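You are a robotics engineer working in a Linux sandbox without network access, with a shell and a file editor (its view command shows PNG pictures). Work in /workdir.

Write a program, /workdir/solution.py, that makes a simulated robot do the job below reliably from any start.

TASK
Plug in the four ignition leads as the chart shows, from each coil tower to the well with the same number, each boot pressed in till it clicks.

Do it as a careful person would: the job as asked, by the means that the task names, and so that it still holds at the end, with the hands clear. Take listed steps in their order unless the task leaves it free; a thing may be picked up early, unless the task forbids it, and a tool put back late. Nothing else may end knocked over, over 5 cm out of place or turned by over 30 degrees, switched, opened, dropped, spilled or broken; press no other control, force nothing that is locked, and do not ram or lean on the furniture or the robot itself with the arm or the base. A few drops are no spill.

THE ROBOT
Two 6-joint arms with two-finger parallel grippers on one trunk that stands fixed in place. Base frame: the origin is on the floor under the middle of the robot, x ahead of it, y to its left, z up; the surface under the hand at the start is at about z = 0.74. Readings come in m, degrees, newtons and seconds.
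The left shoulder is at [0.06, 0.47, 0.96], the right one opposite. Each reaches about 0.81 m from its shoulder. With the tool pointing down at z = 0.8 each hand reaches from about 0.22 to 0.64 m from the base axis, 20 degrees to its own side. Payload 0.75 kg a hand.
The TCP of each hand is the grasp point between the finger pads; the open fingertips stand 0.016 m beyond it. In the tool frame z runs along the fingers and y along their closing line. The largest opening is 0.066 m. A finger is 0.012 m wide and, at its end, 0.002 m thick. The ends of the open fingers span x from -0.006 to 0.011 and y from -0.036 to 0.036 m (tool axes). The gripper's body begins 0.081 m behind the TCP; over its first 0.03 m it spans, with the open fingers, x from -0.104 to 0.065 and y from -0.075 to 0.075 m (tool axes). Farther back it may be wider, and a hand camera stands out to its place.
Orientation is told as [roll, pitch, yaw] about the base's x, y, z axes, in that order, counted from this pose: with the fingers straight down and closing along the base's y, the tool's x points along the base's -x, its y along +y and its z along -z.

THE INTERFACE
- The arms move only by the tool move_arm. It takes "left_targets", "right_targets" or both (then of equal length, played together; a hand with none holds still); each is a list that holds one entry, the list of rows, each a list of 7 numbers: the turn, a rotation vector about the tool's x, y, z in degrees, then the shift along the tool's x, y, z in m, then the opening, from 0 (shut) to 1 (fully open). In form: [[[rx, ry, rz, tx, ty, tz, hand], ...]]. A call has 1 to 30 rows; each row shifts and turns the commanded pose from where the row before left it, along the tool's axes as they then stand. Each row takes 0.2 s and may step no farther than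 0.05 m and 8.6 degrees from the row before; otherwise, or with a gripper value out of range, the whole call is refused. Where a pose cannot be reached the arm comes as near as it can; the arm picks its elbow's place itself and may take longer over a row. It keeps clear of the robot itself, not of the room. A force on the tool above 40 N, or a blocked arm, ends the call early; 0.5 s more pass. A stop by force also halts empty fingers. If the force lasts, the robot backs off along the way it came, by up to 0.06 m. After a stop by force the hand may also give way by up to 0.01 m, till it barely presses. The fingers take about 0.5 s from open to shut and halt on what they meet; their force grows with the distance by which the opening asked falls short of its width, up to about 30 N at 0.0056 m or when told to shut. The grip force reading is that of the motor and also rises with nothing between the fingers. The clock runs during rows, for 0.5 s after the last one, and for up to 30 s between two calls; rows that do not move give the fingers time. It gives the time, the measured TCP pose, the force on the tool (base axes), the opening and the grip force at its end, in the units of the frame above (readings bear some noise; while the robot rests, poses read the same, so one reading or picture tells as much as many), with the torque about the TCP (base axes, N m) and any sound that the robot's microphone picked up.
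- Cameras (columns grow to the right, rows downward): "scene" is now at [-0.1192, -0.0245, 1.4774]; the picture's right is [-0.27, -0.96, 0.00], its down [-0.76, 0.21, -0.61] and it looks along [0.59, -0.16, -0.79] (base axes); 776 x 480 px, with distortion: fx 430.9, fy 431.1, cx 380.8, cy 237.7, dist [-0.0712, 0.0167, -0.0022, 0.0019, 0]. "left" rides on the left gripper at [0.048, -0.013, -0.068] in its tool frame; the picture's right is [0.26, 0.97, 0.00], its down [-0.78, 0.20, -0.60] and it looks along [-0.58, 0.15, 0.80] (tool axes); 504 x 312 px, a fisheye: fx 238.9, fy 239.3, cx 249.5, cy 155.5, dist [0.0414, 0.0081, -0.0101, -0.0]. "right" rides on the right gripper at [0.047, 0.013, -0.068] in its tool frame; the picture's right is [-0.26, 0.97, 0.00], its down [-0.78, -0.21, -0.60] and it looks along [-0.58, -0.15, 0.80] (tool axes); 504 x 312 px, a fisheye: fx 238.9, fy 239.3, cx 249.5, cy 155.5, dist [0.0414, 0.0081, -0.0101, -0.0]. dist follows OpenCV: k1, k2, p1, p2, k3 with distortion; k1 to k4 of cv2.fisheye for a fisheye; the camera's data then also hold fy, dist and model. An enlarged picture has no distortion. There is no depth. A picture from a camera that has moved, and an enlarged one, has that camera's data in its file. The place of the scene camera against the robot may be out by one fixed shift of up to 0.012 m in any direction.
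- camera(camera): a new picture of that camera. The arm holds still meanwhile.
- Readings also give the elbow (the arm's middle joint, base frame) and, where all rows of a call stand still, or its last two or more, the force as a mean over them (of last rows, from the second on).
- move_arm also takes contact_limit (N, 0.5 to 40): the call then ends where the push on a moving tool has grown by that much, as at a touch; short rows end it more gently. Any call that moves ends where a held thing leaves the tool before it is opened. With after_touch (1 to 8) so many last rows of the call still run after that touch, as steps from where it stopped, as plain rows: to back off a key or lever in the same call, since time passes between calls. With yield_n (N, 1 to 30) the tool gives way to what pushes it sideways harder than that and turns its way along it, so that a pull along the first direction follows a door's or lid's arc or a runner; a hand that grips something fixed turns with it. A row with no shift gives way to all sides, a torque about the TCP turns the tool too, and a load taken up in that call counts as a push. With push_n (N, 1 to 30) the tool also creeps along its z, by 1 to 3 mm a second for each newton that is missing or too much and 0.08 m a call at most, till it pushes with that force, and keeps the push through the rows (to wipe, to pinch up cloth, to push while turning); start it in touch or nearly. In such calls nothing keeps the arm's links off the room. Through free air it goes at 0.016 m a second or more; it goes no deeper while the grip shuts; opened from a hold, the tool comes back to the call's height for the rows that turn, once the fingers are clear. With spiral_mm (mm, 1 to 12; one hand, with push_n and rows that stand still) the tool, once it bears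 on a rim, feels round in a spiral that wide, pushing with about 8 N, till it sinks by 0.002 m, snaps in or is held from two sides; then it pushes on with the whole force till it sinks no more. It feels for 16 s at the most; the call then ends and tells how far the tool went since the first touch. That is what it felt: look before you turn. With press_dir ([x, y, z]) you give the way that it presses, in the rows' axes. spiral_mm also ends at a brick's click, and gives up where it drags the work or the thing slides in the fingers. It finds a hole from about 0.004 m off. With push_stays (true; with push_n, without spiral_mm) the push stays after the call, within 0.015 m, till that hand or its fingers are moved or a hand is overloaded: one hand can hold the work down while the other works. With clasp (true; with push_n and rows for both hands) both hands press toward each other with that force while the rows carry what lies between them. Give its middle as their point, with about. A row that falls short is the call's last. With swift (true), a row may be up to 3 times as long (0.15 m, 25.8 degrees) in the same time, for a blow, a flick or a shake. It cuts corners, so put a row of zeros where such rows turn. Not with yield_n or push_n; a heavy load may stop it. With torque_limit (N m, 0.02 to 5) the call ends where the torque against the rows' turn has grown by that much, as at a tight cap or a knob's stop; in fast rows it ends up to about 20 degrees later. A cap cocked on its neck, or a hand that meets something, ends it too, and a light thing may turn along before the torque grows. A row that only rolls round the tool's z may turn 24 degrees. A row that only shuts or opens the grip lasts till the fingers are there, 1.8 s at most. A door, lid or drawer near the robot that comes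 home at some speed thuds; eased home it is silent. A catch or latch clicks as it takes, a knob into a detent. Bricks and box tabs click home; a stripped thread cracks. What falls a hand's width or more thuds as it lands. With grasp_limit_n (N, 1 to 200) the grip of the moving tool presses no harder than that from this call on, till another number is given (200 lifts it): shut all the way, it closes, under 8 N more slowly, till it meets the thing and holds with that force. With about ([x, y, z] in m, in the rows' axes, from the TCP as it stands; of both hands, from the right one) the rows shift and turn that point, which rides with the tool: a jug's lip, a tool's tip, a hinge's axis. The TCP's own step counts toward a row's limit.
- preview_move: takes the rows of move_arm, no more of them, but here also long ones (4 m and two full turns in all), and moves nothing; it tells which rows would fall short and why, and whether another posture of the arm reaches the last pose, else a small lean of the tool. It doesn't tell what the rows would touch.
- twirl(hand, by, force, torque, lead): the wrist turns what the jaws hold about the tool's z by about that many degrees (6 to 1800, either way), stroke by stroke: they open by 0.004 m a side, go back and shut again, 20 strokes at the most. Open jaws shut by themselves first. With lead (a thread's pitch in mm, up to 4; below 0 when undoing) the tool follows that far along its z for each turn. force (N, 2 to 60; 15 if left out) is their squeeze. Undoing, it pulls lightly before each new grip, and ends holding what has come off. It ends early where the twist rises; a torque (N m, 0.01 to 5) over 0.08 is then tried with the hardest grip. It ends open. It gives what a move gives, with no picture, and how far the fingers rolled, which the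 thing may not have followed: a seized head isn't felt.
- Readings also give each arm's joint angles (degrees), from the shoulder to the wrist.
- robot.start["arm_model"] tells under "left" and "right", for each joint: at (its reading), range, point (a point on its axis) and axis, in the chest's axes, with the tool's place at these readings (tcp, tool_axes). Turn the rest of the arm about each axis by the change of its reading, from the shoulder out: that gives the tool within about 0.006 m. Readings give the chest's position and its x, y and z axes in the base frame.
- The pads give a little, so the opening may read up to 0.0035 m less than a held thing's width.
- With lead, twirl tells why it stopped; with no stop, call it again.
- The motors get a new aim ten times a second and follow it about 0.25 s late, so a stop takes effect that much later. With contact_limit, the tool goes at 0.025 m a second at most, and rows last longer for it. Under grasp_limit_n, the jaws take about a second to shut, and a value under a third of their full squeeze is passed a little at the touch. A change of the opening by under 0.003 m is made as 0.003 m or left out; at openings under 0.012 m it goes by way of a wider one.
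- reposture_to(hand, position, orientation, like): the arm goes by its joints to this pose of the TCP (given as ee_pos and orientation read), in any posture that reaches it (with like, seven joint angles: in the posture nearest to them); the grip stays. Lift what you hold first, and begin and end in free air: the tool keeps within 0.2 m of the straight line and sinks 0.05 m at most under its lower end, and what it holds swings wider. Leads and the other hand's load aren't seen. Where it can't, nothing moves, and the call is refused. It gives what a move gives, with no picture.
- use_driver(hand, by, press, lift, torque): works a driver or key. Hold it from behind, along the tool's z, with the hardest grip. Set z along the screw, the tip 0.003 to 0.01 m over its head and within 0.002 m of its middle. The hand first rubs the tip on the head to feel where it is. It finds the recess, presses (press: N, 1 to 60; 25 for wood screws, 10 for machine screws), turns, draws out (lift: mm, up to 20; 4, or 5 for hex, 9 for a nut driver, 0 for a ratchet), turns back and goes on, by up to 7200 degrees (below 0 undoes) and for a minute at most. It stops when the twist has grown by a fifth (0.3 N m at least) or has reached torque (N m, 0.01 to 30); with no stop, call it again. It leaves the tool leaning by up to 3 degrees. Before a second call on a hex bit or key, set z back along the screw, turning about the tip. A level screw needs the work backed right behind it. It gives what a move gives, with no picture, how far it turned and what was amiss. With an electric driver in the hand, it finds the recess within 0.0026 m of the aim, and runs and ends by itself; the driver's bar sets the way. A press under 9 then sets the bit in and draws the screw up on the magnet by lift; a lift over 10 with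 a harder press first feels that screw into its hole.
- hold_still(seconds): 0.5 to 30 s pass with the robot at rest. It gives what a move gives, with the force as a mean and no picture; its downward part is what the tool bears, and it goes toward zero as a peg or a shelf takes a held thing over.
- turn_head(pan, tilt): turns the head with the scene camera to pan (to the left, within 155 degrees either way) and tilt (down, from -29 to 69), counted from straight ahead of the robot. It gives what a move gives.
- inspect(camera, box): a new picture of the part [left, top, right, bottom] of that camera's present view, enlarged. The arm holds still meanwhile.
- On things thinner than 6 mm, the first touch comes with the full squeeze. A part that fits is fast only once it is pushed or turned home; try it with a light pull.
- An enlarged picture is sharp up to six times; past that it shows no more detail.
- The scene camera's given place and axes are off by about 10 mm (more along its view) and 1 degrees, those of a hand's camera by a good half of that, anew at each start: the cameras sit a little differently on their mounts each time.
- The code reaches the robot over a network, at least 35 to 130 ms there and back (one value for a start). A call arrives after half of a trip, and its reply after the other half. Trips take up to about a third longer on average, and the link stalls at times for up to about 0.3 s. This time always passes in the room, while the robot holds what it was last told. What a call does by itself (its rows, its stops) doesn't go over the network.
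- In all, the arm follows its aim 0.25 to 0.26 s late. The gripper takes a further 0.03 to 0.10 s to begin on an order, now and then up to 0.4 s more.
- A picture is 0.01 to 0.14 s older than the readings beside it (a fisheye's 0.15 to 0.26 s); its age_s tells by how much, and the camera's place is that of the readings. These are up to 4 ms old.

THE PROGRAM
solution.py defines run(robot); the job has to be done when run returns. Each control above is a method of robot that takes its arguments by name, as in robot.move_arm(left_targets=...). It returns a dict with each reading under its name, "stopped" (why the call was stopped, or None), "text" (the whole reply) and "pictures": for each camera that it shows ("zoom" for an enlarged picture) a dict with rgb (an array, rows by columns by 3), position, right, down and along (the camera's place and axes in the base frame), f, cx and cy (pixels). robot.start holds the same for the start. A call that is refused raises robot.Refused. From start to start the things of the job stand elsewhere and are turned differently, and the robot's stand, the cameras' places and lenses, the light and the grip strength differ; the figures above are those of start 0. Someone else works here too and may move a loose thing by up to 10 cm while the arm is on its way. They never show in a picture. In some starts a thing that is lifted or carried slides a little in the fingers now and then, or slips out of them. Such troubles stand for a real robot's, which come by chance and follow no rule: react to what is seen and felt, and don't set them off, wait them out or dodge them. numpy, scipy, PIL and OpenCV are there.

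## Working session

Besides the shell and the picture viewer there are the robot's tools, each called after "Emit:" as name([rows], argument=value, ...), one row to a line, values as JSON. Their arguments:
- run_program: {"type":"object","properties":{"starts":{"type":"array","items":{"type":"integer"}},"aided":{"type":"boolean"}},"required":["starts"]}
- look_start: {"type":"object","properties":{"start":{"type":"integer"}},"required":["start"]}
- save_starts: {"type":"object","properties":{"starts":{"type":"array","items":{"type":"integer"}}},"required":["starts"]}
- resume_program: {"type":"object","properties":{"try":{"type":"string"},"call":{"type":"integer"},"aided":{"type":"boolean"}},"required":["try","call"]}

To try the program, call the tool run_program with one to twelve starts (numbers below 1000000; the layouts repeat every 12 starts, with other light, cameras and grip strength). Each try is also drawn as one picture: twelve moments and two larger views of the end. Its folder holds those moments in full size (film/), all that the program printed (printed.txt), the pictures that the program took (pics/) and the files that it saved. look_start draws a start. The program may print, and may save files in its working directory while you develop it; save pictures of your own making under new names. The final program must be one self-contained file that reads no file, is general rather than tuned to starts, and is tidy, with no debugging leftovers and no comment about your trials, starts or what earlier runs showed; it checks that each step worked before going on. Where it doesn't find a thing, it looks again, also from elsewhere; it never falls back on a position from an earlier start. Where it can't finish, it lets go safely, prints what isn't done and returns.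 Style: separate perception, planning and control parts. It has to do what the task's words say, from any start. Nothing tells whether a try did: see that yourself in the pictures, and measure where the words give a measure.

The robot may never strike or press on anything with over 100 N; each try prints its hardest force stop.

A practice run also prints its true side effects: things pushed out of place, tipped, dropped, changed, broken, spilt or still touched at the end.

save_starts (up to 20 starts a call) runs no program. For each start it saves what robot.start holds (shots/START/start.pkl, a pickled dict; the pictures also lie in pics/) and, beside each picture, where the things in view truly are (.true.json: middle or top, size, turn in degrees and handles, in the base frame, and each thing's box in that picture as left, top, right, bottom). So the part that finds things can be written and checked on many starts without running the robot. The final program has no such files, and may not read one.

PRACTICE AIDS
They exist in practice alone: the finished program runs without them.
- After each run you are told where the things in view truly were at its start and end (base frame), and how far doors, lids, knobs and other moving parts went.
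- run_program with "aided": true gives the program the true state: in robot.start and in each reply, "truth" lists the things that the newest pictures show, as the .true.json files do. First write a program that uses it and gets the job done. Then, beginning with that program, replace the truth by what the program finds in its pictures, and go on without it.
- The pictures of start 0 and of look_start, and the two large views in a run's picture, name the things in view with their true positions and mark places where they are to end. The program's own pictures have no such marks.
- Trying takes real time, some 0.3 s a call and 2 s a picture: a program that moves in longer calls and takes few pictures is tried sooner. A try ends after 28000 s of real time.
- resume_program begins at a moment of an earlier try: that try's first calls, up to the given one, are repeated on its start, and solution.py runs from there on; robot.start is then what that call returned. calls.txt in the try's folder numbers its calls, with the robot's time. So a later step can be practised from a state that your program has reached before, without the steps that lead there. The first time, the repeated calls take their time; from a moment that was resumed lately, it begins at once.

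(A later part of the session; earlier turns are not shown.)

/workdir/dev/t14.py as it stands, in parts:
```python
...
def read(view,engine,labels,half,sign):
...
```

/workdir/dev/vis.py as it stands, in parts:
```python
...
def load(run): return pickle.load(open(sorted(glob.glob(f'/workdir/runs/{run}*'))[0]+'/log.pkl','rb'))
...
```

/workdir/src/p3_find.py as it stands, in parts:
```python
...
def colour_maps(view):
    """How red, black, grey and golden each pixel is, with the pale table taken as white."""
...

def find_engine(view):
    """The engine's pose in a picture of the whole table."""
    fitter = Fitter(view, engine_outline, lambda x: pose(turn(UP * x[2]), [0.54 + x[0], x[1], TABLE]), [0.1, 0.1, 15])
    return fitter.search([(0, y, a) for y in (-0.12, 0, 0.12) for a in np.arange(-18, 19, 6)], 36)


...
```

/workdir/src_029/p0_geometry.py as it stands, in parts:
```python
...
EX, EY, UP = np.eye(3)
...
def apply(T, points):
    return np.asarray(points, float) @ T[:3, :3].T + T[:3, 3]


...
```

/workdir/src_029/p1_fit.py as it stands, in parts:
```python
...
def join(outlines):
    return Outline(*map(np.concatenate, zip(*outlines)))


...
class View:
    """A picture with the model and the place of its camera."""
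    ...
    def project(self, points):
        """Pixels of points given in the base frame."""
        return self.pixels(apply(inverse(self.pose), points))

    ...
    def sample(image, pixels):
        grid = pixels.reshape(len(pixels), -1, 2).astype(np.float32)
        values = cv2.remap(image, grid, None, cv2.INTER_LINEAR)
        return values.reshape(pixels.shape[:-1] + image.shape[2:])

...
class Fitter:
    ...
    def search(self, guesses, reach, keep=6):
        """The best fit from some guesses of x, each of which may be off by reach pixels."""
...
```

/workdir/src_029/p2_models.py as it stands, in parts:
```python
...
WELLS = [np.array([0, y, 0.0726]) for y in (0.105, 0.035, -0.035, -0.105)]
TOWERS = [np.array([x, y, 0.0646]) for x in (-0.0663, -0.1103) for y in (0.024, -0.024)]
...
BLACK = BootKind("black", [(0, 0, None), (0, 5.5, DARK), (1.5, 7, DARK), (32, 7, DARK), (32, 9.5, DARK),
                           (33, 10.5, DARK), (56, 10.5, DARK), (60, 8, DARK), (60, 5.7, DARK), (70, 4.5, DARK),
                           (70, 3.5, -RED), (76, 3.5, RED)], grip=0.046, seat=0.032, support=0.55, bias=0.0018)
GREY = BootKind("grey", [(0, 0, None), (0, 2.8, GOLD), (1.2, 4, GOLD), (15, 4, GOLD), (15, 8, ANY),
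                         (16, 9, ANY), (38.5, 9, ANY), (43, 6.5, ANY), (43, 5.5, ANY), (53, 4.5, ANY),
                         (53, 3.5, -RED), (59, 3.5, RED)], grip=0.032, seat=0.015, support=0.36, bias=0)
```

View /workdir/tmp/a.png

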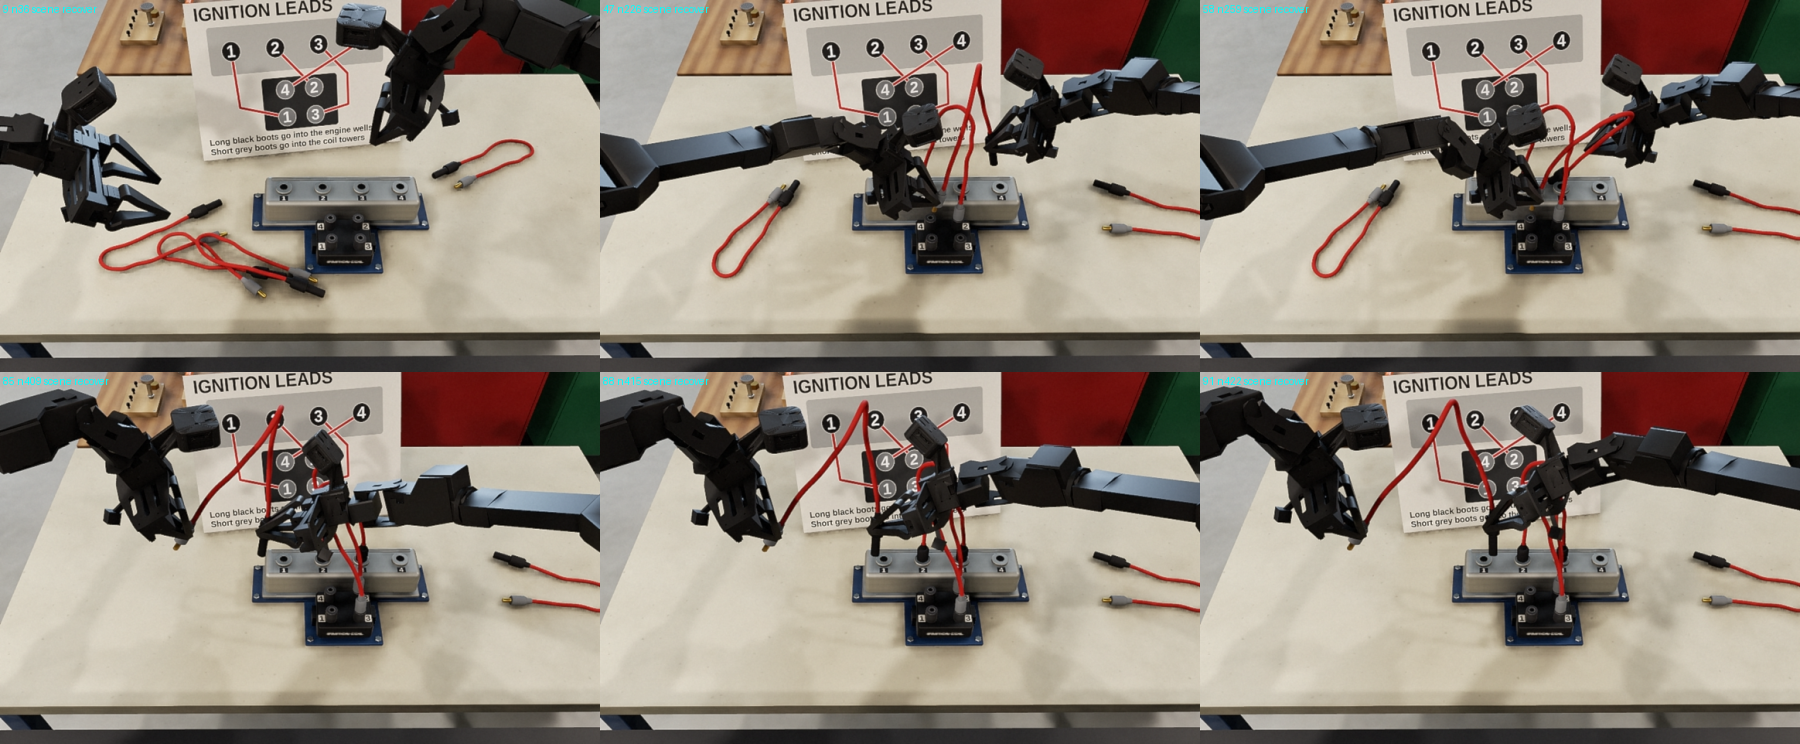

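```bash
cd /workdir; cat runs/030_start101/printed.txt | cut -c1-200 | head -80; sed -n 400,425p runs/030_start101/calls.txt | cut -c1-250; cat dev/extra_base.py; cat dev/faults2.py
```

```text
lead for well 2: the grey boot slipped out of the right hand
lead for well 3: the grey boot has slid in the fingers
lead for well 3: the black boot slipped out of the right hand
lead for well 4: an arm was held up on its way
lead for well 4: an arm was held up on its way
lead for well 4: an arm was held up on its way
all four leads are plugged in
plugged 8
400 659.0 s move_arm
401 659.1 s camera
402 661.6 s move_arm
403 662.6 s move_arm
404 662.7 s camera
405 664.5 s move_arm
406 664.6 s camera
407 667.4 s move_arm
408 669.0 s move_arm
409 669.1 s inspect
410 671.2 s hold_still
411 672.3 s move_arm
412 672.3 s camera
413 672.7 s camera
414 675.3 s move_arm
415 675.4 s inspect
416 677.5 s hold_still
417 678.6 s move_arm
418 678.7 s camera
419 679.0 s camera
420 680.4 s move_arm
421 681.5 s move_arm
422 681.6 s inspect
423 683.7 s hold_still
424 684.6 s move_arm
425 684.6 s camera
TRACE=['Job.fit_lead','Job.recover','Job.carry','pick','offer','take_hanging','Socket.plug','Socket.unplug','Socket.grip_anew','Job.put_back','lay_down','Socket.draw_out','Socket.line_up']
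_travel=Link.travel
def travel(self,goals,*a):
    t=self.readings['t']; ok=False
    try: _travel(self,goals,*a); ok=True
    finally:
        errs=[(norm(arm.tool[:3,3]-T[:3,3])*1000,norm(turn_of(arm.tool[:3,:3].T@T[:3,:3]))) for arm,T in goals.items()]
        if not ok or max(e[0] for e in errs)>16: say('  travel',*[f"{arm.name} {arm.joints.round()} err {e[0]:.0f}/{e[1]:.0f}" for arm,e in zip(goals,errs)],f"{self.readings['t']-t:.1f}s")
Link.travel=travel
def snap_scene(link): link.picture('scene',[170,70,610,345])
_mh=measure_hold
def measure_hold(arm,*a,**k):
    v=_mh(arm,*a,**k); say('   hold',np.array(hold_errors(arm.kind,arm.hold))*[1,1000,1000],'w',arm.width,'' if arm.holds_well else 'POOR' if not arm.can_plug else 'poor'); return v
_press=Socket.press
def press(self,rim,clicks,*k):
    a=self.arm; rec=[]; bd=a.bear_down; p0=a.boot[:3,3].copy()
    def b(f): bd(f); rec.append(f"{(rim-a.boot[2,3])*1000:.0f}:{a.push:.0f}/{norm(a.wrench[:2]):.0f}"+('*' if a.link.clicks>clicks else ''))
    a.bear_down=b; rec.append(f"{(rim-a.boot[2,3])*1000:.0f}:{a.push:.0f}")
    try: d=_press(self,rim,clicks,*k)
    finally: del a.bear_down
    say('   press',self.name,' '.join(rec),'drift',(a.boot[:2,3]-p0[:2])*1000); a.picture()
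    if self.kind is GREY or a.link.clicks==clicks: snap_scene(a.link)
    return d
Socket.press=press
_rec=Job.recover
def recover(self,*a): snap_scene(self.link); return _rec(self,*a)
Job.recover=recover
_fh=follow_hanging
def follow_hanging(arm,kind,boot,w):
    T=_fh(arm,kind,boot,w); say(f'   #{len(LOG)-1} follow',kind.middle(T)*1000,np.array(hold_errors(kind,inverse(arm.tool)@T))*[1,1000,1000],'moved',(kind.middle(T)-kind.middle(boot))*1000,f"sup {max(f['support'] for f in LOG[-1]['fits']):.2f}"); return T
_os=Workplace.overshoot
def overshoot(self,*a): r=_os(self,*a); say('   tip hover x 0 ahead err',round(r*1000,1)); return r
Workplace.overshoot=overshoot
_do=Socket.draw_out
def draw_out(self,rim):
    a=self.arm; rec=[]; bd=a.bear_down
    def b(*f): bd(*f); rec.append(f"{(rim-a.boot[2,3])*1000:.0f}:{a.push:.0f}")
    a.bear_down=b
    try: _do(self,rim)
    finally:
        del a.bear_down
        if len(rec)>8: say('   pull',self.name,' '.join(rec)); a.picture(); snap_scene(a.link)
Socket.draw_out=draw_out
# --- forced faults
DONE=set(); CUR=[None]
def once(k):
    if k in DONE: return False
    DONE.add(k); say('FAULT',k); return True
def drop(arm): arm.set_opening(0.03); arm.link.wait(1); arm.set_opening(0)
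_fl=Job.fit_lead
def fit_lead(self,well,tower): CUR[0]=well.name; _fl(self,well,tower)
Job.fit_lead=fit_lead
_of=offer
def offer(giver,taker,engine):
    r=_of(giver,taker,engine)
    if CUR[0]=='well 2' and once('lead dropped'): drop(giver); giver.link.wait(2); snap_scene(giver.link)
    return r
_carry=Job.carry
def carry(self,well,tower):
    _carry(self,well,tower)
    if well.name=='well 3' and once('black dropped'): well.arm.set_opening(0.03); well.arm.move_by(-well.arm.tool[:3,2]*0.04); well.arm.set_opening(0); snap_scene(self.link)
Job.carry=carry
_pp=plan_pick
def plan_pick(kin,kind,boot,engine):
    s,g=_pp(kin,kind,boot,engine); who=sys._getframe(1).f_code.co_name
    if CUR[0] in('well 4','well 1') and who=='plan' and kind is GREY and g is not None:
        g2=tool_pose(nominal_hold(kind,-23),boot[:3,3],boot[:3,2],-UP)
        if kin.room(g2)>2: return -23,g2
    if CUR[0]=='well 3' and who=='choose_boot' and 'fetch' not in DONE and not (kind is GREY and kin.side<0): return None,None
    return s,g
_ld=lay_down
def lay_down(*a): once('fetch'); _ld(*a)
_hw=Arm.holds_well
Arm.holds_well=property(lambda a: a.can_plug if CUR[0] in('well 4','well 1') else _hw.fget(a))
```

```bash
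cd /workdir; python3 dev/show.py 030_start101 2 900 84:92; grep -n "well 4" runs/030_start101/trace.txt | head; awk '/well 4/{f=1} f' runs/030_start101/trace.txt | head -70 | cut -c1-220
```

```text
139:[372] > fit_lead well 4 tower 4 t 602.4
150:[406] > carry well 4 tower 4 t 664.5
154:[408] > recover well 4 t 669.0
160:[413] > fit_lead well 4 tower 4 t 672.3
161:[413] > carry well 4 tower 4 t 672.3
165:[414] > recover well 4 t 675.3
171:[419] > fit_lead well 4 tower 4 t 678.6
172:[419] > carry well 4 tower 4 t 678.6
176:[421] > recover well 4 t 681.5
181:[426] > put_back well 4 tower 4 t 684.6
[372] > fit_lead well 4 tower 4 t 602.4
[374] > pick left grey t 604.1
[387] #79 held_boot sup 0.53 cost -50 [-0.1  1.8  1.3  1.3 -3.7 -4.5]
[387]    hold [-1.8  3.7  1.4] w 0.0112 
[389] > offer left right t 630.3
[392] > take_hanging right black t 642.1
[398]    #81 follow [433.1  58.8 897.6] [ 2.2 25.7 52.2] moved [-14.5  -5.9   0.2] sup 0.78
[401]    #82 follow [428.7  58.1 897.6] [-2.7  8.  20.7] moved [-4.4 -0.7  0. ] sup 0.79
[404]    #83 follow [429.4  58.6 898.4] [-1.9 -1.2  0.5] moved [0.6 0.4 0.8] sup 0.60
[406] #84 held_boot sup 0.67 cost -78 [-0.1 -1.2 -2.7 -1.3 -0.6 -1. ]
[406]    hold [-0.6 -0.7 -2.2] w 0.0129 
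[406] > carry well 4 tower 4 t 664.5
[408] move_arm ['stopped in row 5 (right hand): the arm was blocked; the commanded pose is now the measured one']
[408] SETBACK an arm was held up on its way
[408]   travel right [ 44.  29.  90.  92.  30. -90.] err 75/8 left [ 43.   4.  94.  14.  60. -35.] err 4/0 4.5s
[408] > recover well 4 t 669.0
[411]   travel left [ 43.   4.  94.  14.  60. -35.] err 0/0 right [ 44.  28.  89.  83.  30. -80.] err 30/3 1.1s
[412] #86 held_boot sup 0.56 cost -53 [ 0.1 -0.1  0.9 -1.1  0.5 28.9]
[412]    hold [-1.7  3.2  2.2] w 0.0109 
[413] #87 held_boot sup 0.74 cost -86 [ 0.  -0.1 -0.6 -0.1  0.9 -1.1]
[413]    hold [-0.5 -1.5 -2.8] w 0.0129 
[413] > fit_lead well 4 tower 4 t 672.3
[413] > carry well 4 tower 4 t 672.3
[414] move_arm ['stopped in row 8 (right hand): the arm was blocked; the commanded pose is now the measured one']
[414] SETBACK an arm was held up on its way
[414]   travel right [ 43.  27.  88.  71.  34. -65.] err 65/6 left [ 41.   2.  96.  15.  60. -37.] err 8/1 3.0s
[414] > recover well 4 t 675.3
[417]   travel left [ 41.   2.  96.  15.  60. -37.] err 0/0 right [ 43.  26.  87.  66.  35. -59.] err 24/2 1.1s
[418] #89 held_boot sup 0.56 cost -52 [-0.1 -0.1 -0.4  0.1 -0.2 32.2]
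[418]    hold [-1.5  3.4  1.8] w 0.0109 
[419] #90 held_boot sup 0.74 cost -86 [-0.1  0.2  0.   0.6  0.1  0.4]
[419]    hold [-0.7 -1.6 -2.8] w 0.0129 
[419] > fit_lead well 4 tower 4 t 678.6
[419] > carry well 4 tower 4 t 678.6
[421] move_arm ['stopped in row 2 (right hand): the arm was blocked; the commanded pose is now the measured one']
[421] SETBACK an arm was held up on its way
[421]   travel right [ 41.  25.  85.  56.  42. -46.] err 55/7 left [ 38.   0.  98.  16.  61. -39.] err 2/0 2.9s
[421] > recover well 4 t 681.5
[425] #92 held_boot sup 0.59 cost -55 [ 0.  -0.1 -0.1 -0.   0.2 26.5]
[425]    hold [-1.5  3.2  1.8] w 0.0109 
[426] #93 held_boot sup 0.72 cost -84 [ 0.1  0.2  0.1  0.2 -0.2 -3.1]
[426]    hold [-0.9 -1.4 -2.7] w 0.0129 
[426] > put_back well 4 tower 4 t 684.6
[427] > offer right left t 686.3
[428]   travel right [ 51.   2. 103.  14.  43. -29.] err 19/4 left [ 51.  25. 109. -56. -26.  49.] err 2/1 4.3s
[434] > lay_down right t 704.4
[443] > fit_lead well 4 tower 4 t 731.0
[447] > pick right black t 734.2
[460] #99 held_boot sup 0.74 cost -83 [ 0.9  0.6 -3.5 -0.  -1.4  8.3]
[460]    hold [-0.6  1.5 -3.5] w 0.0129 
[462] > offer right left t 760.8
[465] > take_hanging left grey t 771.4
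[471]    #101 follow [315.8 -13.7 910.2] [ 5.3 34.6 42. ] moved [ 6.7 16.3 -2.5] sup 0.54
[474]    #102 follow [319.1 -13.3 909.5] [-2.7 12.4 23.2] moved [ 3.3  0.4 -0.7] sup 0.54
[477]    #103 follow [316.3 -14.4 908.1] [-2.4  1.  -1. ] moved [-2.8 -1.1 -1.4] sup 0.50
[479] #104 held_boot sup 0.52 cost -47 [ 1.6  2.  -0.2  0.6  0.8 41.1]
[479]    hold [-4.4  0.3 -1.1] w 0.0112 
[479] > carry well 4 tower 4 t 794.3
[483] #105 held_boot sup 0.49 cost -45 [-0.9 -1.5  0.4 -0.   0.8 15.1]
[483]    hold [-2.9 -0.6 -0.7] w 0.0112 
[483] > plug well 4 t 803.1
[485] #106 held_boot sup 0.71 cost -74 [-0.6  4.3  1.7 -1.2  1.6 -2.2]
[485]    hold [-4.8 -0.  -1.8] w 0.0129 
[485] #106 fit_engine sup 0.65 cost -215 [ -1.2   0.1  -1.4 -17.5   0.2  -3.1]
[488] #107 held_boot sup 0.71 cost -81 [ 0.2  1.5 -0.4 -0.4 -0.1 -3. ]
[488]    hold [-6.3  0.2 -2.2] w 0.0129 
[488] #107 fit_engine sup 0.63 cost -189 [ 0.2  0.6 -0.1 -0.9 -1.3 -0.2]
[488] > line_up well 4 t 807.8
[497] #108 held_boot sup 0.69 cost -71 [-0.1  0.7  0.3  0.5  0.2 10.4]
[497]    hold [-7.  -0.  -1.8] w 0.0191 
```

View /workdir/tmp/a.png

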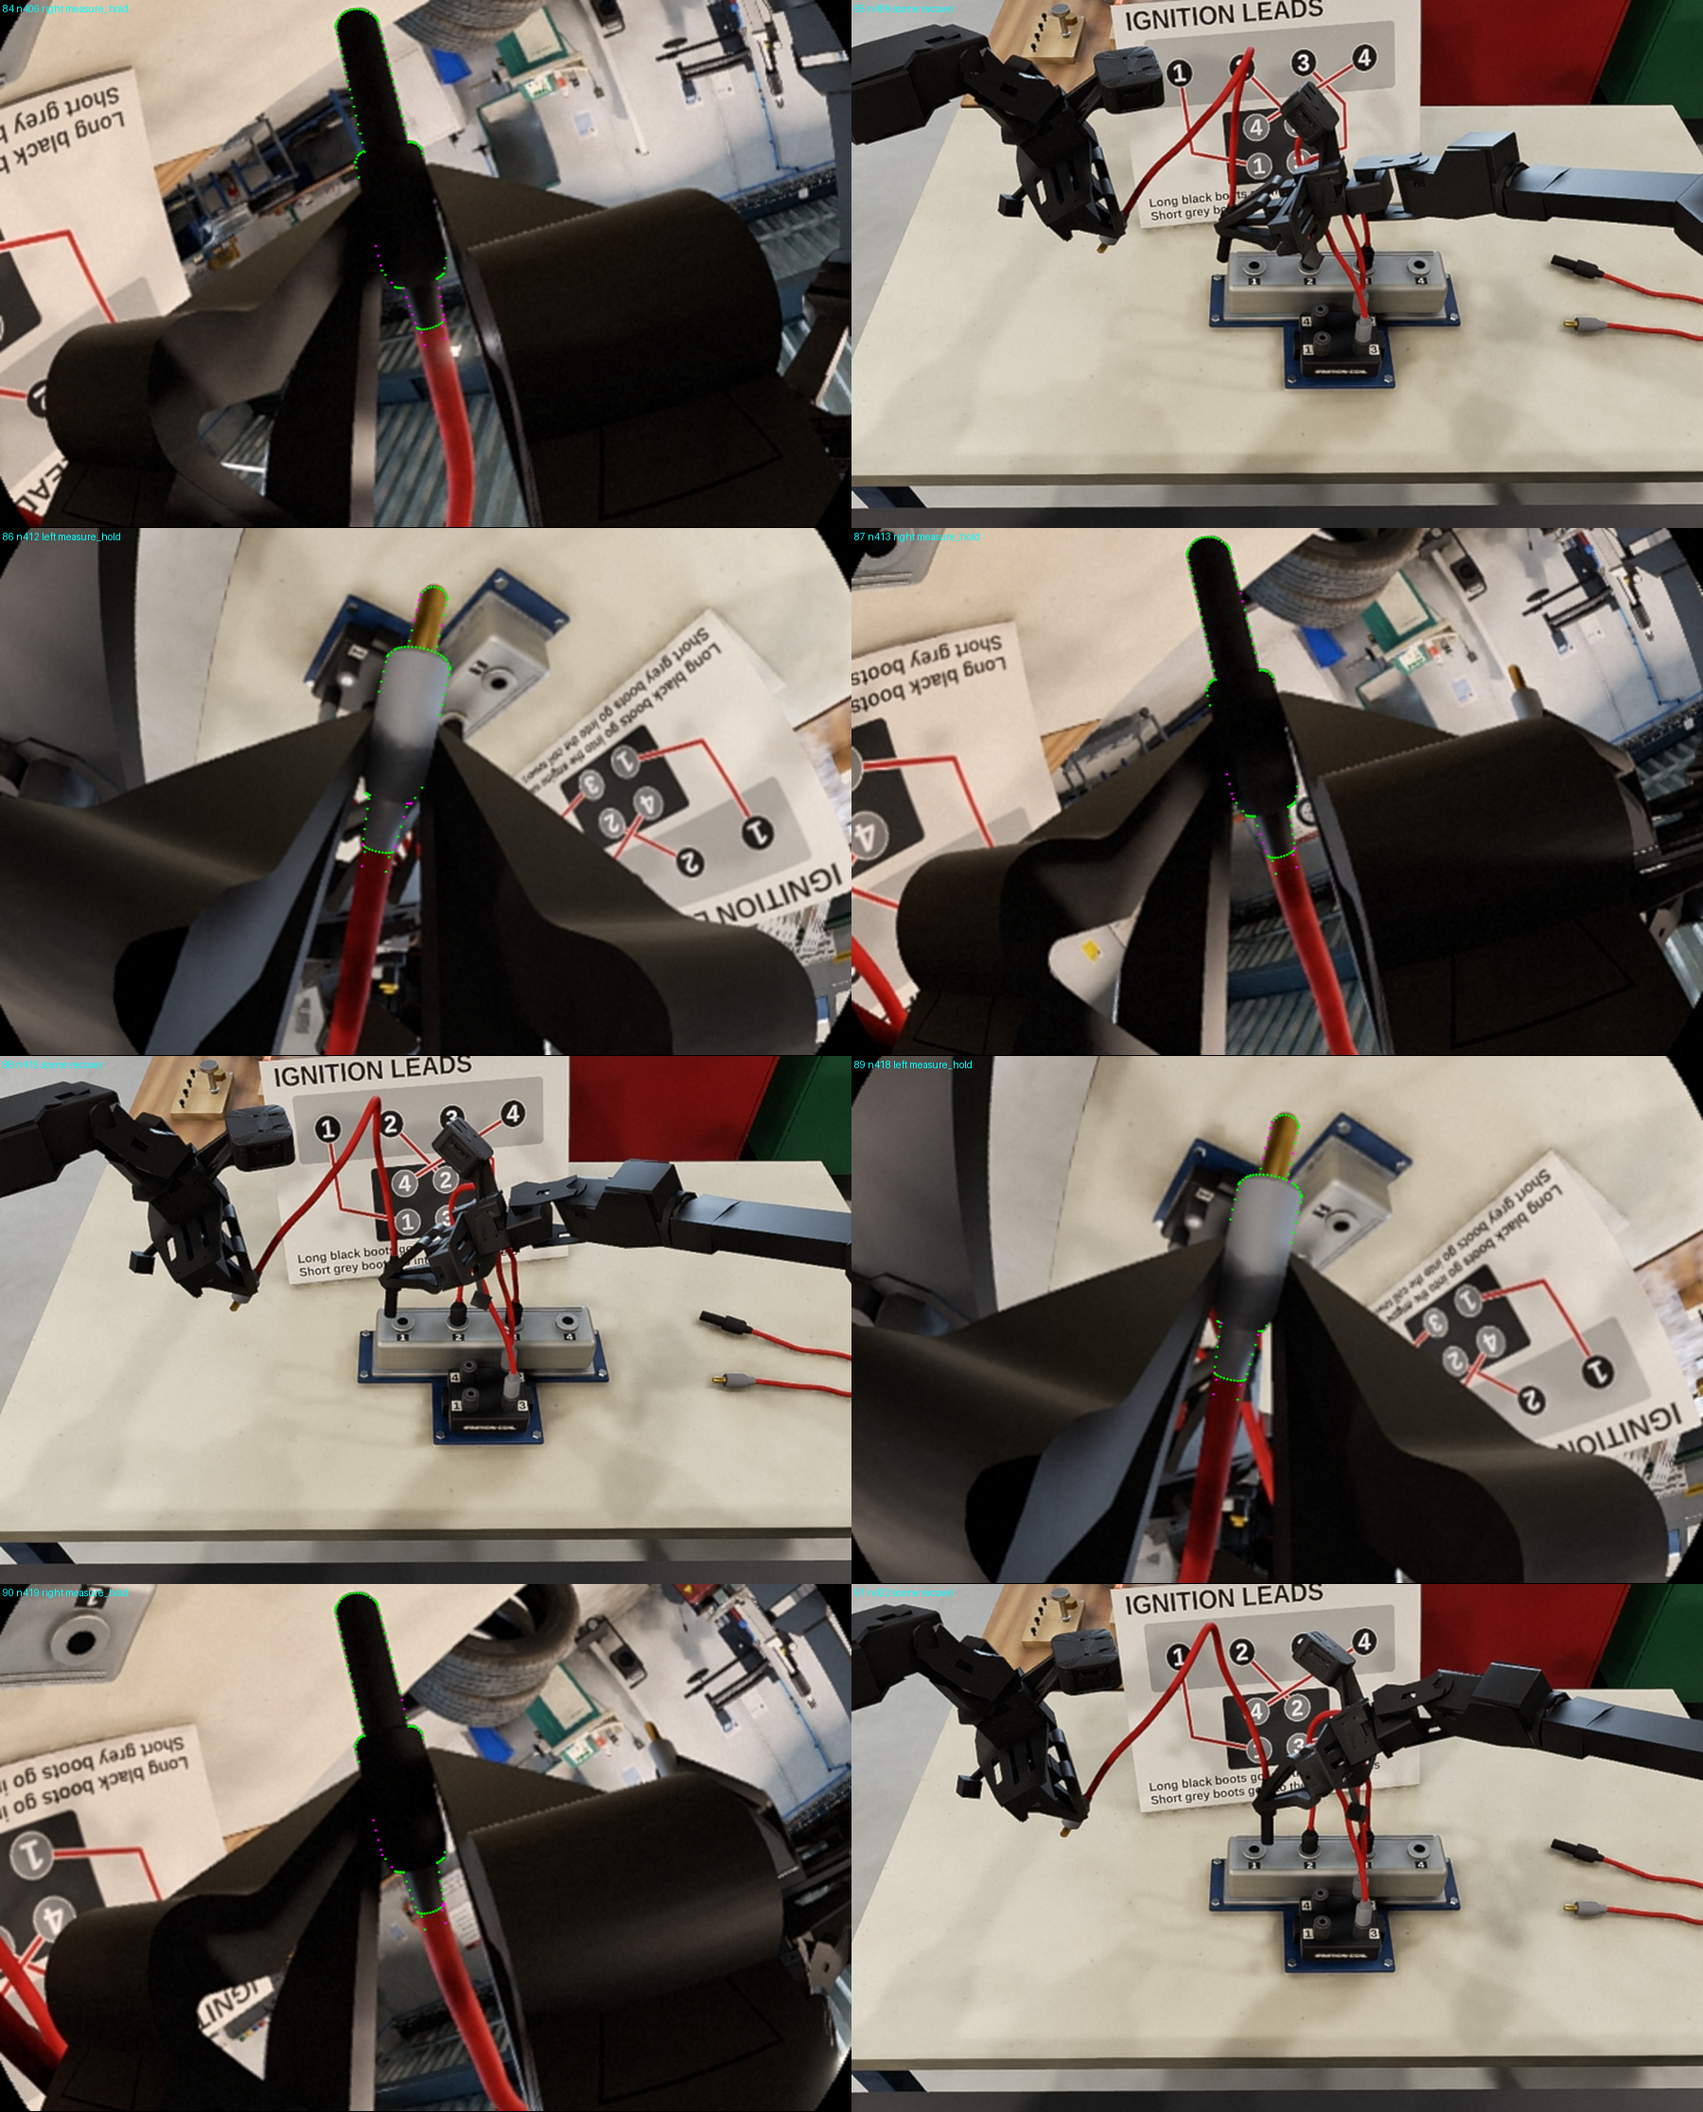

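```bash
cd /workdir; cat dev/shim.py | head -80; ls runs/030_start101 | head -20
```

```text
# ---- debug shim ----
import pickle,traceback,sys,builtins
np.set_printoptions(precision=1,suppress=True,linewidth=200)
LOG=[]; TXT=[]; N=[0]; LINK=[None]
def say(*a): TXT.append(f'[{N[0]}] '+' '.join(str(x) for x in a))
_call=Link.call
def call(self,name,**kw):
    LINK[0]=self
    try: r=_call(self,name,**kw)
    except Setback as e: raise
    N[0]+=1
    extra=[l[:200] for l in r['text'].split('\n') if not l.startswith(('t:','left_','right_','chest','head','taken','stops so far')) and 'times;' not in l and 'joints allow' not in l]
    extra=[l for l in extra if 'changed by as much as was asked' not in l and l!='heard: snap']
    if extra: say(name,extra)
    if name in('camera','inspect'):
        LOG.append(dict(n=N[0],cam=kw['camera'],tag=sys._getframe(3).f_code.co_name,pic=list(r['pictures'].values())[0],truth=r.get('truth'),last={k:v for k,v in self.readings.items() if k not in('pictures','text','truth')},fits=[],
                        mounts={a.name:a.mount for a in JOB[0].link.arms.values()},holds={a.name:(a.kind and a.kind.name,a.hold) for a in JOB[0].link.arms.values()}))
    return r
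Link.call=call
_search=Fitter.search
def search(self,*a,**k):
    f=_search(self,*a,**k); m=self.matches(f.x,2) if np.isfinite(f.cost) else None; who=sys._getframe(1).f_code.co_name
    if m is not None and LOG: LOG[-1]['fits'].append(dict(who=who,px=m[1],good=m[4]*np.exp(-(m[3]/1.5)**2),x=f.x,support=f.support,pose=f.pose,cam=self.view.pose))
    if who!='fit_boot': say(f'#{len(LOG)-1}',who,f'sup {f.support:.2f} cost {f.cost:.0f}',f.x*np.where(self.spread<.2,1000,1))
    return f
Fitter.search=search
def traced(name):
    cls,_,short=name.rpartition('.'); fn=getattr(globals()[cls],short) if cls else globals()[short]
    def w(*a,**k):
        say('>',short,*[x.name for x in a if isinstance(x,(Arm,Socket,BootKind))],'t',LINK[0] and LINK[0].readings['t'])
        return fn(*a,**k)
    if cls: setattr(globals()[cls],short,w)
    else: globals()[short]=w
for n_ in TRACE: traced(n_)
_sb=Setback.__init__
def sb(self,*a): _sb(self,*a); say('SETBACK',*a)
Setback.__init__=sb
JOB=[None]; _init=Job.__init__
def init(self,r): JOB[0]=self; _init(self,r)
Job.__init__=init
_run=run
def run(robot):
    try: _run(robot)
    except Exception as e:
        say(traceback.format_exc()[-900:]); print('EXC',repr(e)[:200])
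    try:
        JOB[0].link.picture('scene',[170,70,610,345]); say('END t',JOB[0].link.readings['t']); print('plugged',sum(s.plugged for c in JOB[0].cylinders for s in c))
    except Exception: pass
    open('trace.txt','w').write('\n'.join(TXT)+'\n'); pickle.dump(LOG,open('log.pkl','wb'))
calls.txt
film
film.png
log.pkl
pics
printed.txt
solution.py
trace.txt
```

```bash
cd /workdir; cat > dev/t30.py <<'E'
import pickle,numpy as np
np.set_printoptions(precision=3,suppress=True,linewidth=200)
L=pickle.load(open('runs/030_start101/log.pkl','rb'))
for i in range(83,94):
    e=L[i]; r=e['last']
    print(i,e['n'],e['cam'],'R',r['right_ee_pos'],r['right_orientation'],r['right_contact_force'],r['right_ft_torque'],np.round(r['right_joint angles']),'L',r['left_ee_pos'],r['left_contact_force'])
E
python3 dev/t30.py; grep -c blocked runs/02[4-9]*/trace.txt runs/030*/trace.txt | grep -v ':0'
```

```text
83 404 right R [0.43, 0.0505, 0.9137] [31.2, -68.5, 42.9] [-3.2, -3.7, 1.4] [-0.04, -0.01, -0.27] [  46.   38.    0.   90.  119.   33. -122.] L [0.366, 0.1133, 1.0623] [-1.3, 0.7, -1.0]
84 406 right R [0.4302, 0.0516, 0.9157] [30.9, -68.8, 43.4] [-1.5, -2.9, 0.8] [-0.12, 0.02, -0.13] [  46.   38.    0.   90.  118.   33. -122.] L [0.3659, 0.1132, 1.0626] [0.2, 0.9, -0.4]
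85 409 scene R [0.4289, 0.0302, 0.965] [33.4, -60.9, 40.6] [-1.8, -1.7, -3.4] [0.39, 0.07, -0.29] [ 44.  29.   0.  90.  92.  30. -90.] L [0.3657, 0.1312, 1.0362] [-0.3, 0.7, -1.0]
86 412 left R [0.4269, 0.0278, 0.97] [33.6, -57.7, 40.1] [-2.1, -2.9, -7.1] [0.5, 0.22, -0.46] [ 44.  28.   0.  89.  83.  30. -80.] L [0.3657, 0.1311, 1.0361] [-1.5, 0.4, 0.5]
87 413 right R [0.4269, 0.0278, 0.97] [33.6, -57.7, 40.1] [-2.1, -2.9, -7.1] [0.5, 0.22, -0.46] [ 44.  28.   0.  89.  83.  30. -80.] L [0.3657, 0.1311, 1.0361] [-1.5, 0.4, 0.5]
88 415 scene R [0.4259, 0.0139, 0.9757] [34.5, -52.0, 39.6] [-1.0, -2.7, -2.3] [0.33, 0.18, -0.29] [ 43.  27.   0.  88.  71.  34. -65.] L [0.3655, 0.1458, 1.0344] [-1.1, 2.1, -1.4]
89 418 left R [0.4242, 0.0115, 0.9758] [33.8, -49.7, 40.2] [-1.9, -2.9, -6.1] [0.29, 0.14, -0.24] [ 43.  26.   0.  87.  66.  35. -59.] L [0.3657, 0.1455, 1.0347] [-0.4, 1.0, -0.4]
90 419 right R [0.4242, 0.0115, 0.9758] [33.8, -49.7, 40.2] [-1.9, -2.9, -6.1] [0.29, 0.14, -0.24] [ 43.  26.   0.  87.  66.  35. -59.] L [0.3657, 0.1455, 1.0347] [-0.4, 1.0, -0.4]
91 422 scene R [0.422, -0.0082, 0.9853] [34.8, -42.8, 39.4] [-3.3, -1.9, -4.7] [0.4, 0.21, -0.28] [ 41.  25.   0.  85.  56.  42. -46.] L [0.3654, 0.165, 1.0379] [-1.2, 1.1, -1.4]
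92 425 left R [0.4199, -0.0093, 0.9851] [34.6, -41.1, 39.6] [-1.7, -1.7, -5.7] [0.31, 0.17, -0.2] [ 41.  25.   0.  84.  54.  43. -44.] L [0.3659, 0.1645, 1.038] [-1.1, 0.1, -0.3]
93 426 right R [0.4199, -0.0093, 0.9851] [34.6, -41.1, 39.6] [-1.7, -1.7, -5.7] [0.31, 0.17, -0.2] [ 41.  25.   0.  84.  54.  43. -44.] L [0.3659, 0.1645, 1.038] [-1.1, 0.1, -0.3]
runs/028_start104/trace.txt:6
runs/028_start107/trace.txt:3
runs/028_start2/trace.txt:6
runs/029_start104/trace.txt:12
runs/029_start107/trace.txt:11
runs/029_start2/trace.txt:17
runs/030_start101/trace.txt:3
```

```bash
cd /workdir; grep -ho "heard: [a-z ,]*" runs/02[4-9]*/trace.txt runs/030*/trace.txt | sort | uniq -c; grep -n -A12 "> unplug" runs/029_start107/trace.txt | cut -c1-260 | head -40; cat > dev/t31.py <<'E'
import glob,re,numpy as np,pickle
for d in sorted(glob.glob('runs/026_*'))+sorted(glob.glob('runs/030_*')):
    L=pickle.load(open(d+'/log.pkl','rb'))
    eng=[f['pose'] for e in L[:3] for f in e['fits'] if f['who']=='fit_engine'][-1]
    out=[];last=None
    for l in open(d+'/trace.txt'):
        m=re.search(r'follow \[\s*([-\d.]+)\s+([-\d.]+)\s+([-\d.]+)\s*\]',l)
        if m: last=[float(v) for v in m.groups()]
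        m=re.search(r'> carry (well \d)',l)
        if m and last: out.append(f"{m.group(1)[-1]}:{last[0]-eng[0,3]*1000:.0f},{last[1]:.0f},{last[2]:.0f}"); last=None
    print(d[5:],f'{eng[0,3]:.3f} {eng[1,3]:.3f}',*out)
E
python3 dev/t31.py
```

```text
      6 heard: pop
      3 heard: thud, thud
42:[97] > unplug well 2 t 155.1
43-[100] #21 fit_engine sup 0.74 cost -167 [-0.1  0.5  0.7 -7.   0.5 -1.8]
44-[103] #22 fit_engine sup 0.57 cost -194 [-0.2  0.6 -0.4 -0.5  1.4  0.5]
45-[106] #23 fit_engine sup 0.52 cost -164 [ 0.1 -0.3  0.   0.3 -0.6  1.7]
46-[108] > draw_out well 2 t 173.6
47-[118] move_arm ['stopped in row 1 (left hand): the arm was blocked; the commanded pose is now the measured one']
48-[122] move_arm ['stopped in row 1 (left hand): the arm was blocked; the commanded pose is now the measured one']
49-[126] move_arm ['stopped in row 1 (left hand): the arm was blocked; the commanded pose is now the measured one']
50-[130] move_arm ['heard: pop', 'stopped in row 1 (left hand): the arm was blocked; the commanded pose is now the measured one']
51-[132]    pull well 2 32:-0 32:-5 32:-8 32:-11 31:-12 31:-13 30:-13 28:-19 27:-28 26:-0 26:-10 26:-17 24:-22 21:-0 21:-10 21:-18 18:-22 16:-0 16:-9 14:-12 13:-21 7:1 6:-4 -30:-2
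52-[136] #26 held_boot sup 0.58 cost -57 [ -0.2   9.3  -0.7  -0.8  -2.6 -10.1]
53-[136]    hold [-9.3  2.7 -0.3] w 0.0196 
54-[137] > offer left right t 197.8
--
128:[366] > unplug well 3 t 513.6
129-[369] #61 fit_engine sup 0.59 cost -167 [ 3.5  2.3 -3.1  3.3 -1.6  2.7]
130-[372] #62 fit_engine sup 0.28 cost -82 [-1.2 -1.8 -4.9 -0.4  0.5  4.2]
131-[372] #62 fit_engine sup 0.53 cost -167 [-0.3 -0.  -1.4  8.9 -9.6  3.6]
132-[375] #63 fit_engine sup 0.48 cost -133 [ 0.2 -0.2  0.7 -3.5  4.5  2.5]
133-[375] #63 fit_engine sup 0.49 cost -137 [ 0.2 -0.3  0.7 -3.5  4.5  2.4]
134-[379] > draw_out well 3 t 536.1
135-[388] move_arm ['stopped in row 1 (right hand): the arm was blocked; the commanded pose is now the measured one']
136-[392] move_arm ['stopped in row 1 (right hand): the arm was blocked; the commanded pose is now the measured one']
137-[396] move_arm ['stopped in row 1 (right hand): the arm was blocked; the commanded pose is now the measured one']
138-[400] move_arm ['stopped in row 1 (right hand): the arm was blocked; the commanded pose is now the measured one']
139-[404] move_arm ['stopped in row 1 (right hand): the arm was blocked; the commanded pose is now the measured one']
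140-[408] move_arm ['stopped in row 1 (right hand): the arm was blocked; the commanded pose is now the measured one']
026_start100 0.562 -0.074 2:-169,-14,911 3:-169,30,908 4:-169,28,910 1:-178,-12,912
026_start101 0.544 -0.096 2:-180,-15,906 3:-111,49,857 4:-138,-36,956 1:-180,-6,898
026_start102 0.518 -0.047 2:-165,-11,890 3:-167,7,892 4:-168,7,876 1:-173,-8,877
026_start103 0.519 0.008 2:-173,-16,910 3:-183,16,893 4:-186,12,890 1:-174,-12,911
026_start104 0.585 0.046 2:-173,-18,918 3:-191,24,891 4:-202,30,902 1:-180,-14,911
026_start105 0.500 -0.009 2:-196,-34,914 3:-182,33,896 4:-187,25,895 1:-198,-35,908
026_start106 0.575 0.064 2:-187,-24,871 3:-165,12,923 4:-168,6,913 1:-183,-25,877
026_start107 0.559 0.046 2:-174,-19,886 3:-155,14,914 3:-161,15,920 4:-148,7,906 1:-173,-18,889
026_start108 0.576 -0.109 2:-189,-17,887 3:-180,15,910 4:-180,13,906 1:-186,-22,884
026_start109 0.502 -0.068 2:-153,-12,905 3:-176,22,871 4:-181,20,886 1:-164,-14,911
026_start110 0.570 -0.101 2:-179,-9,896 3:-165,13,890 4:-175,17,898 1:-185,-6,889
026_start111 0.502 0.003 2:-125,-14,926 3:-146,10,900 4:-148,8,901 1:-160,-9,895
030_start101 0.544 -0.096 2:-247,17,889 3:-114,49,878 3:-216,-9,910 3:-150,39,873 4:-115,59,898 4:-228,-14,908 1:-184,-2,905
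030_start108 0.576 -0.109 2:-198,-15,881 3:-187,21,924 3:-188,21,920 4:-177,18,915 1:-200,-20,892
030_start3 0.515 -0.021 2:-178,-5,885 3:-160,8,888 3:-161,10,894 4:-173,11,903 1:-150,-10,921
```

```bash
cd /workdir; cp -r src src_030; python3 - <<'E'
import re
def sub(path,a,b):
    s=open(path).read(); assert s.count(a)==1,(path,a,s.count(a)); open(path,'w').write(s.replace(a,b))
sub('src/p3_find.py','''def find_engine(view):''','''def stands_upright(view, kind, tip):
    """Whether a cable is seen to rise from where an upright boot with its tip there would end."""
    cables = cv2.dilate(colour_maps(view)["red"], np.ones((5, 5)))
    points = tip + np.outer(kind.length + np.array([0.003, 0.007, 0.011]), UP)
    return view.sample(cables, view.project(points)).min() > 0.3


def find_engine(view):''')
E
cat > dev/t32.py <<'E'
import glob,re,numpy as np,pickle,sys
src=''.join(open(f).read() for f in sorted(glob.glob('src/p*.py'))); exec(src)
np.set_printoptions(precision=1,suppress=True,linewidth=200)
for d in sorted(glob.glob('runs/026_*'))+sorted(glob.glob('runs/029_*'))+sorted(glob.glob('runs/030_*')):
    L=pickle.load(open(d+'/log.pkl','rb'))
    i0=[i for i,e in enumerate(L[:4]) if any(f['who']=='fit_engine' for f in e['fits'])][-1]
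    eng=[f['pose'] for f in L[i0]['fits'] if f['who']=='fit_engine'][-1]
    out=[]
    for e in (L[i0],L[-1]):
        v=View(e['pic']); cab=cv2.dilate(colour_maps(v)['red'],np.ones((5,5))); row=[]
        for kind,places in ((BLACK,WELLS),(GREY,TOWERS)):
            for p in places:
                pts=apply(eng,p-UP*kind.seat+np.outer(kind.length+np.array([.003,.007,.011]),UP))
                row.append(v.sample(cab,v.project(pts)).min())
        out.append(np.array(row))
    print(d[5:],*out)
E
python3 dev/t32.py
```

```text
026_start100 [0. 0. 0. 0. 0. 0. 0. 0.] [1. 1. 1. 1. 1. 1. 1. 1.]
026_start101 [0. 0. 0. 0. 0. 0. 0. 0.] [1. 1. 1. 1. 1. 1. 1. 1.]
026_start102 [0. 0. 0. 0. 0. 0. 0. 0.] [1. 1. 1. 1. 1. 1. 1. 1.]
026_start103 [0. 0. 0. 0. 0. 0. 0. 0.] [1. 1. 1. 1. 1. 1. 1. 1.]
026_start104 [0. 0. 0. 0. 0. 0. 0. 0.] [1. 1. 1. 1. 1. 1. 1. 1.]
026_start105 [0. 0. 0. 0. 0. 0. 0. 0.] [1. 1. 1. 1. 1. 1. 1. 1.]
026_start106 [0. 0. 0. 0. 0. 0. 0. 0.] [1. 1. 1. 1. 1. 1. 1. 1.]
026_start107 [0. 0. 0. 0. 0. 0. 0. 0.] [1. 1. 1. 1. 1. 1. 1. 1.]
026_start108 [0. 0. 0. 0. 0. 0. 0. 0.] [1. 1. 1. 1. 1. 1. 1. 1.]
026_start109 [0. 0. 0. 0. 0. 0. 0. 0.] [1. 1. 1. 1. 1. 1. 1. 1.]
026_start110 [0. 0. 0. 0. 0. 0. 0. 0.] [1. 1. 1. 1. 1. 1. 1. 1.]
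026_start111 [0. 0. 0. 0. 0. 0. 0. 0.] [1. 1. 1. 1. 1. 1. 1. 1.]
029_start104 [0. 0. 0. 0. 0. 0. 0. 0.] [1. 1. 1. 1. 1. 1. 1. 1.]
029_start107 [0. 0. 0. 0. 0. 0. 0. 0.] [1. 1. 1. 1. 1. 1. 1. 1.]
029_start2 [0. 0. 0. 0. 0. 0. 0. 0.] [1. 1. 1. 1. 1. 1. 1. 1.]
030_start101 [0. 0. 0. 0. 0. 0. 0. 0.] [1. 1. 1. 1. 1. 1. 1. 1.]
030_start108 [0. 0. 0. 0. 0. 0. 0. 0.] [1. 1. 1. 1. 1. 1. 1. 1.]
030_start3 [0. 0. 0. 0. 0. 0. 0. 0.] [1. 1. 1. 1. 1. 1. 1. 1.]
```

```bash
cd /workdir; diff -r src src_030; awk 'length>120{print FILENAME":"FNR": "length}' src/*.py
```

```text
diff -r src/p3_find.py src_030/p3_find.py
151,157d150
< def stands_upright(view, kind, tip):
<     """Whether a cable is seen to rise from where an upright boot with its tip there would end."""
<     cables = cv2.dilate(colour_maps(view)["red"], np.ones((5, 5)))
<     points = tip + np.outer(kind.length + np.array([0.003, 0.007, 0.011]), UP)
<     return view.sample(cables, view.project(points)).min() > 0.3
< 
< 
src/p3_find.py:109: 123
src/p6_control.py:118: 123
src/p6_control.py:123: 123
src/p7_job.py:89: 121
src/p7_job.py:476: 127
```

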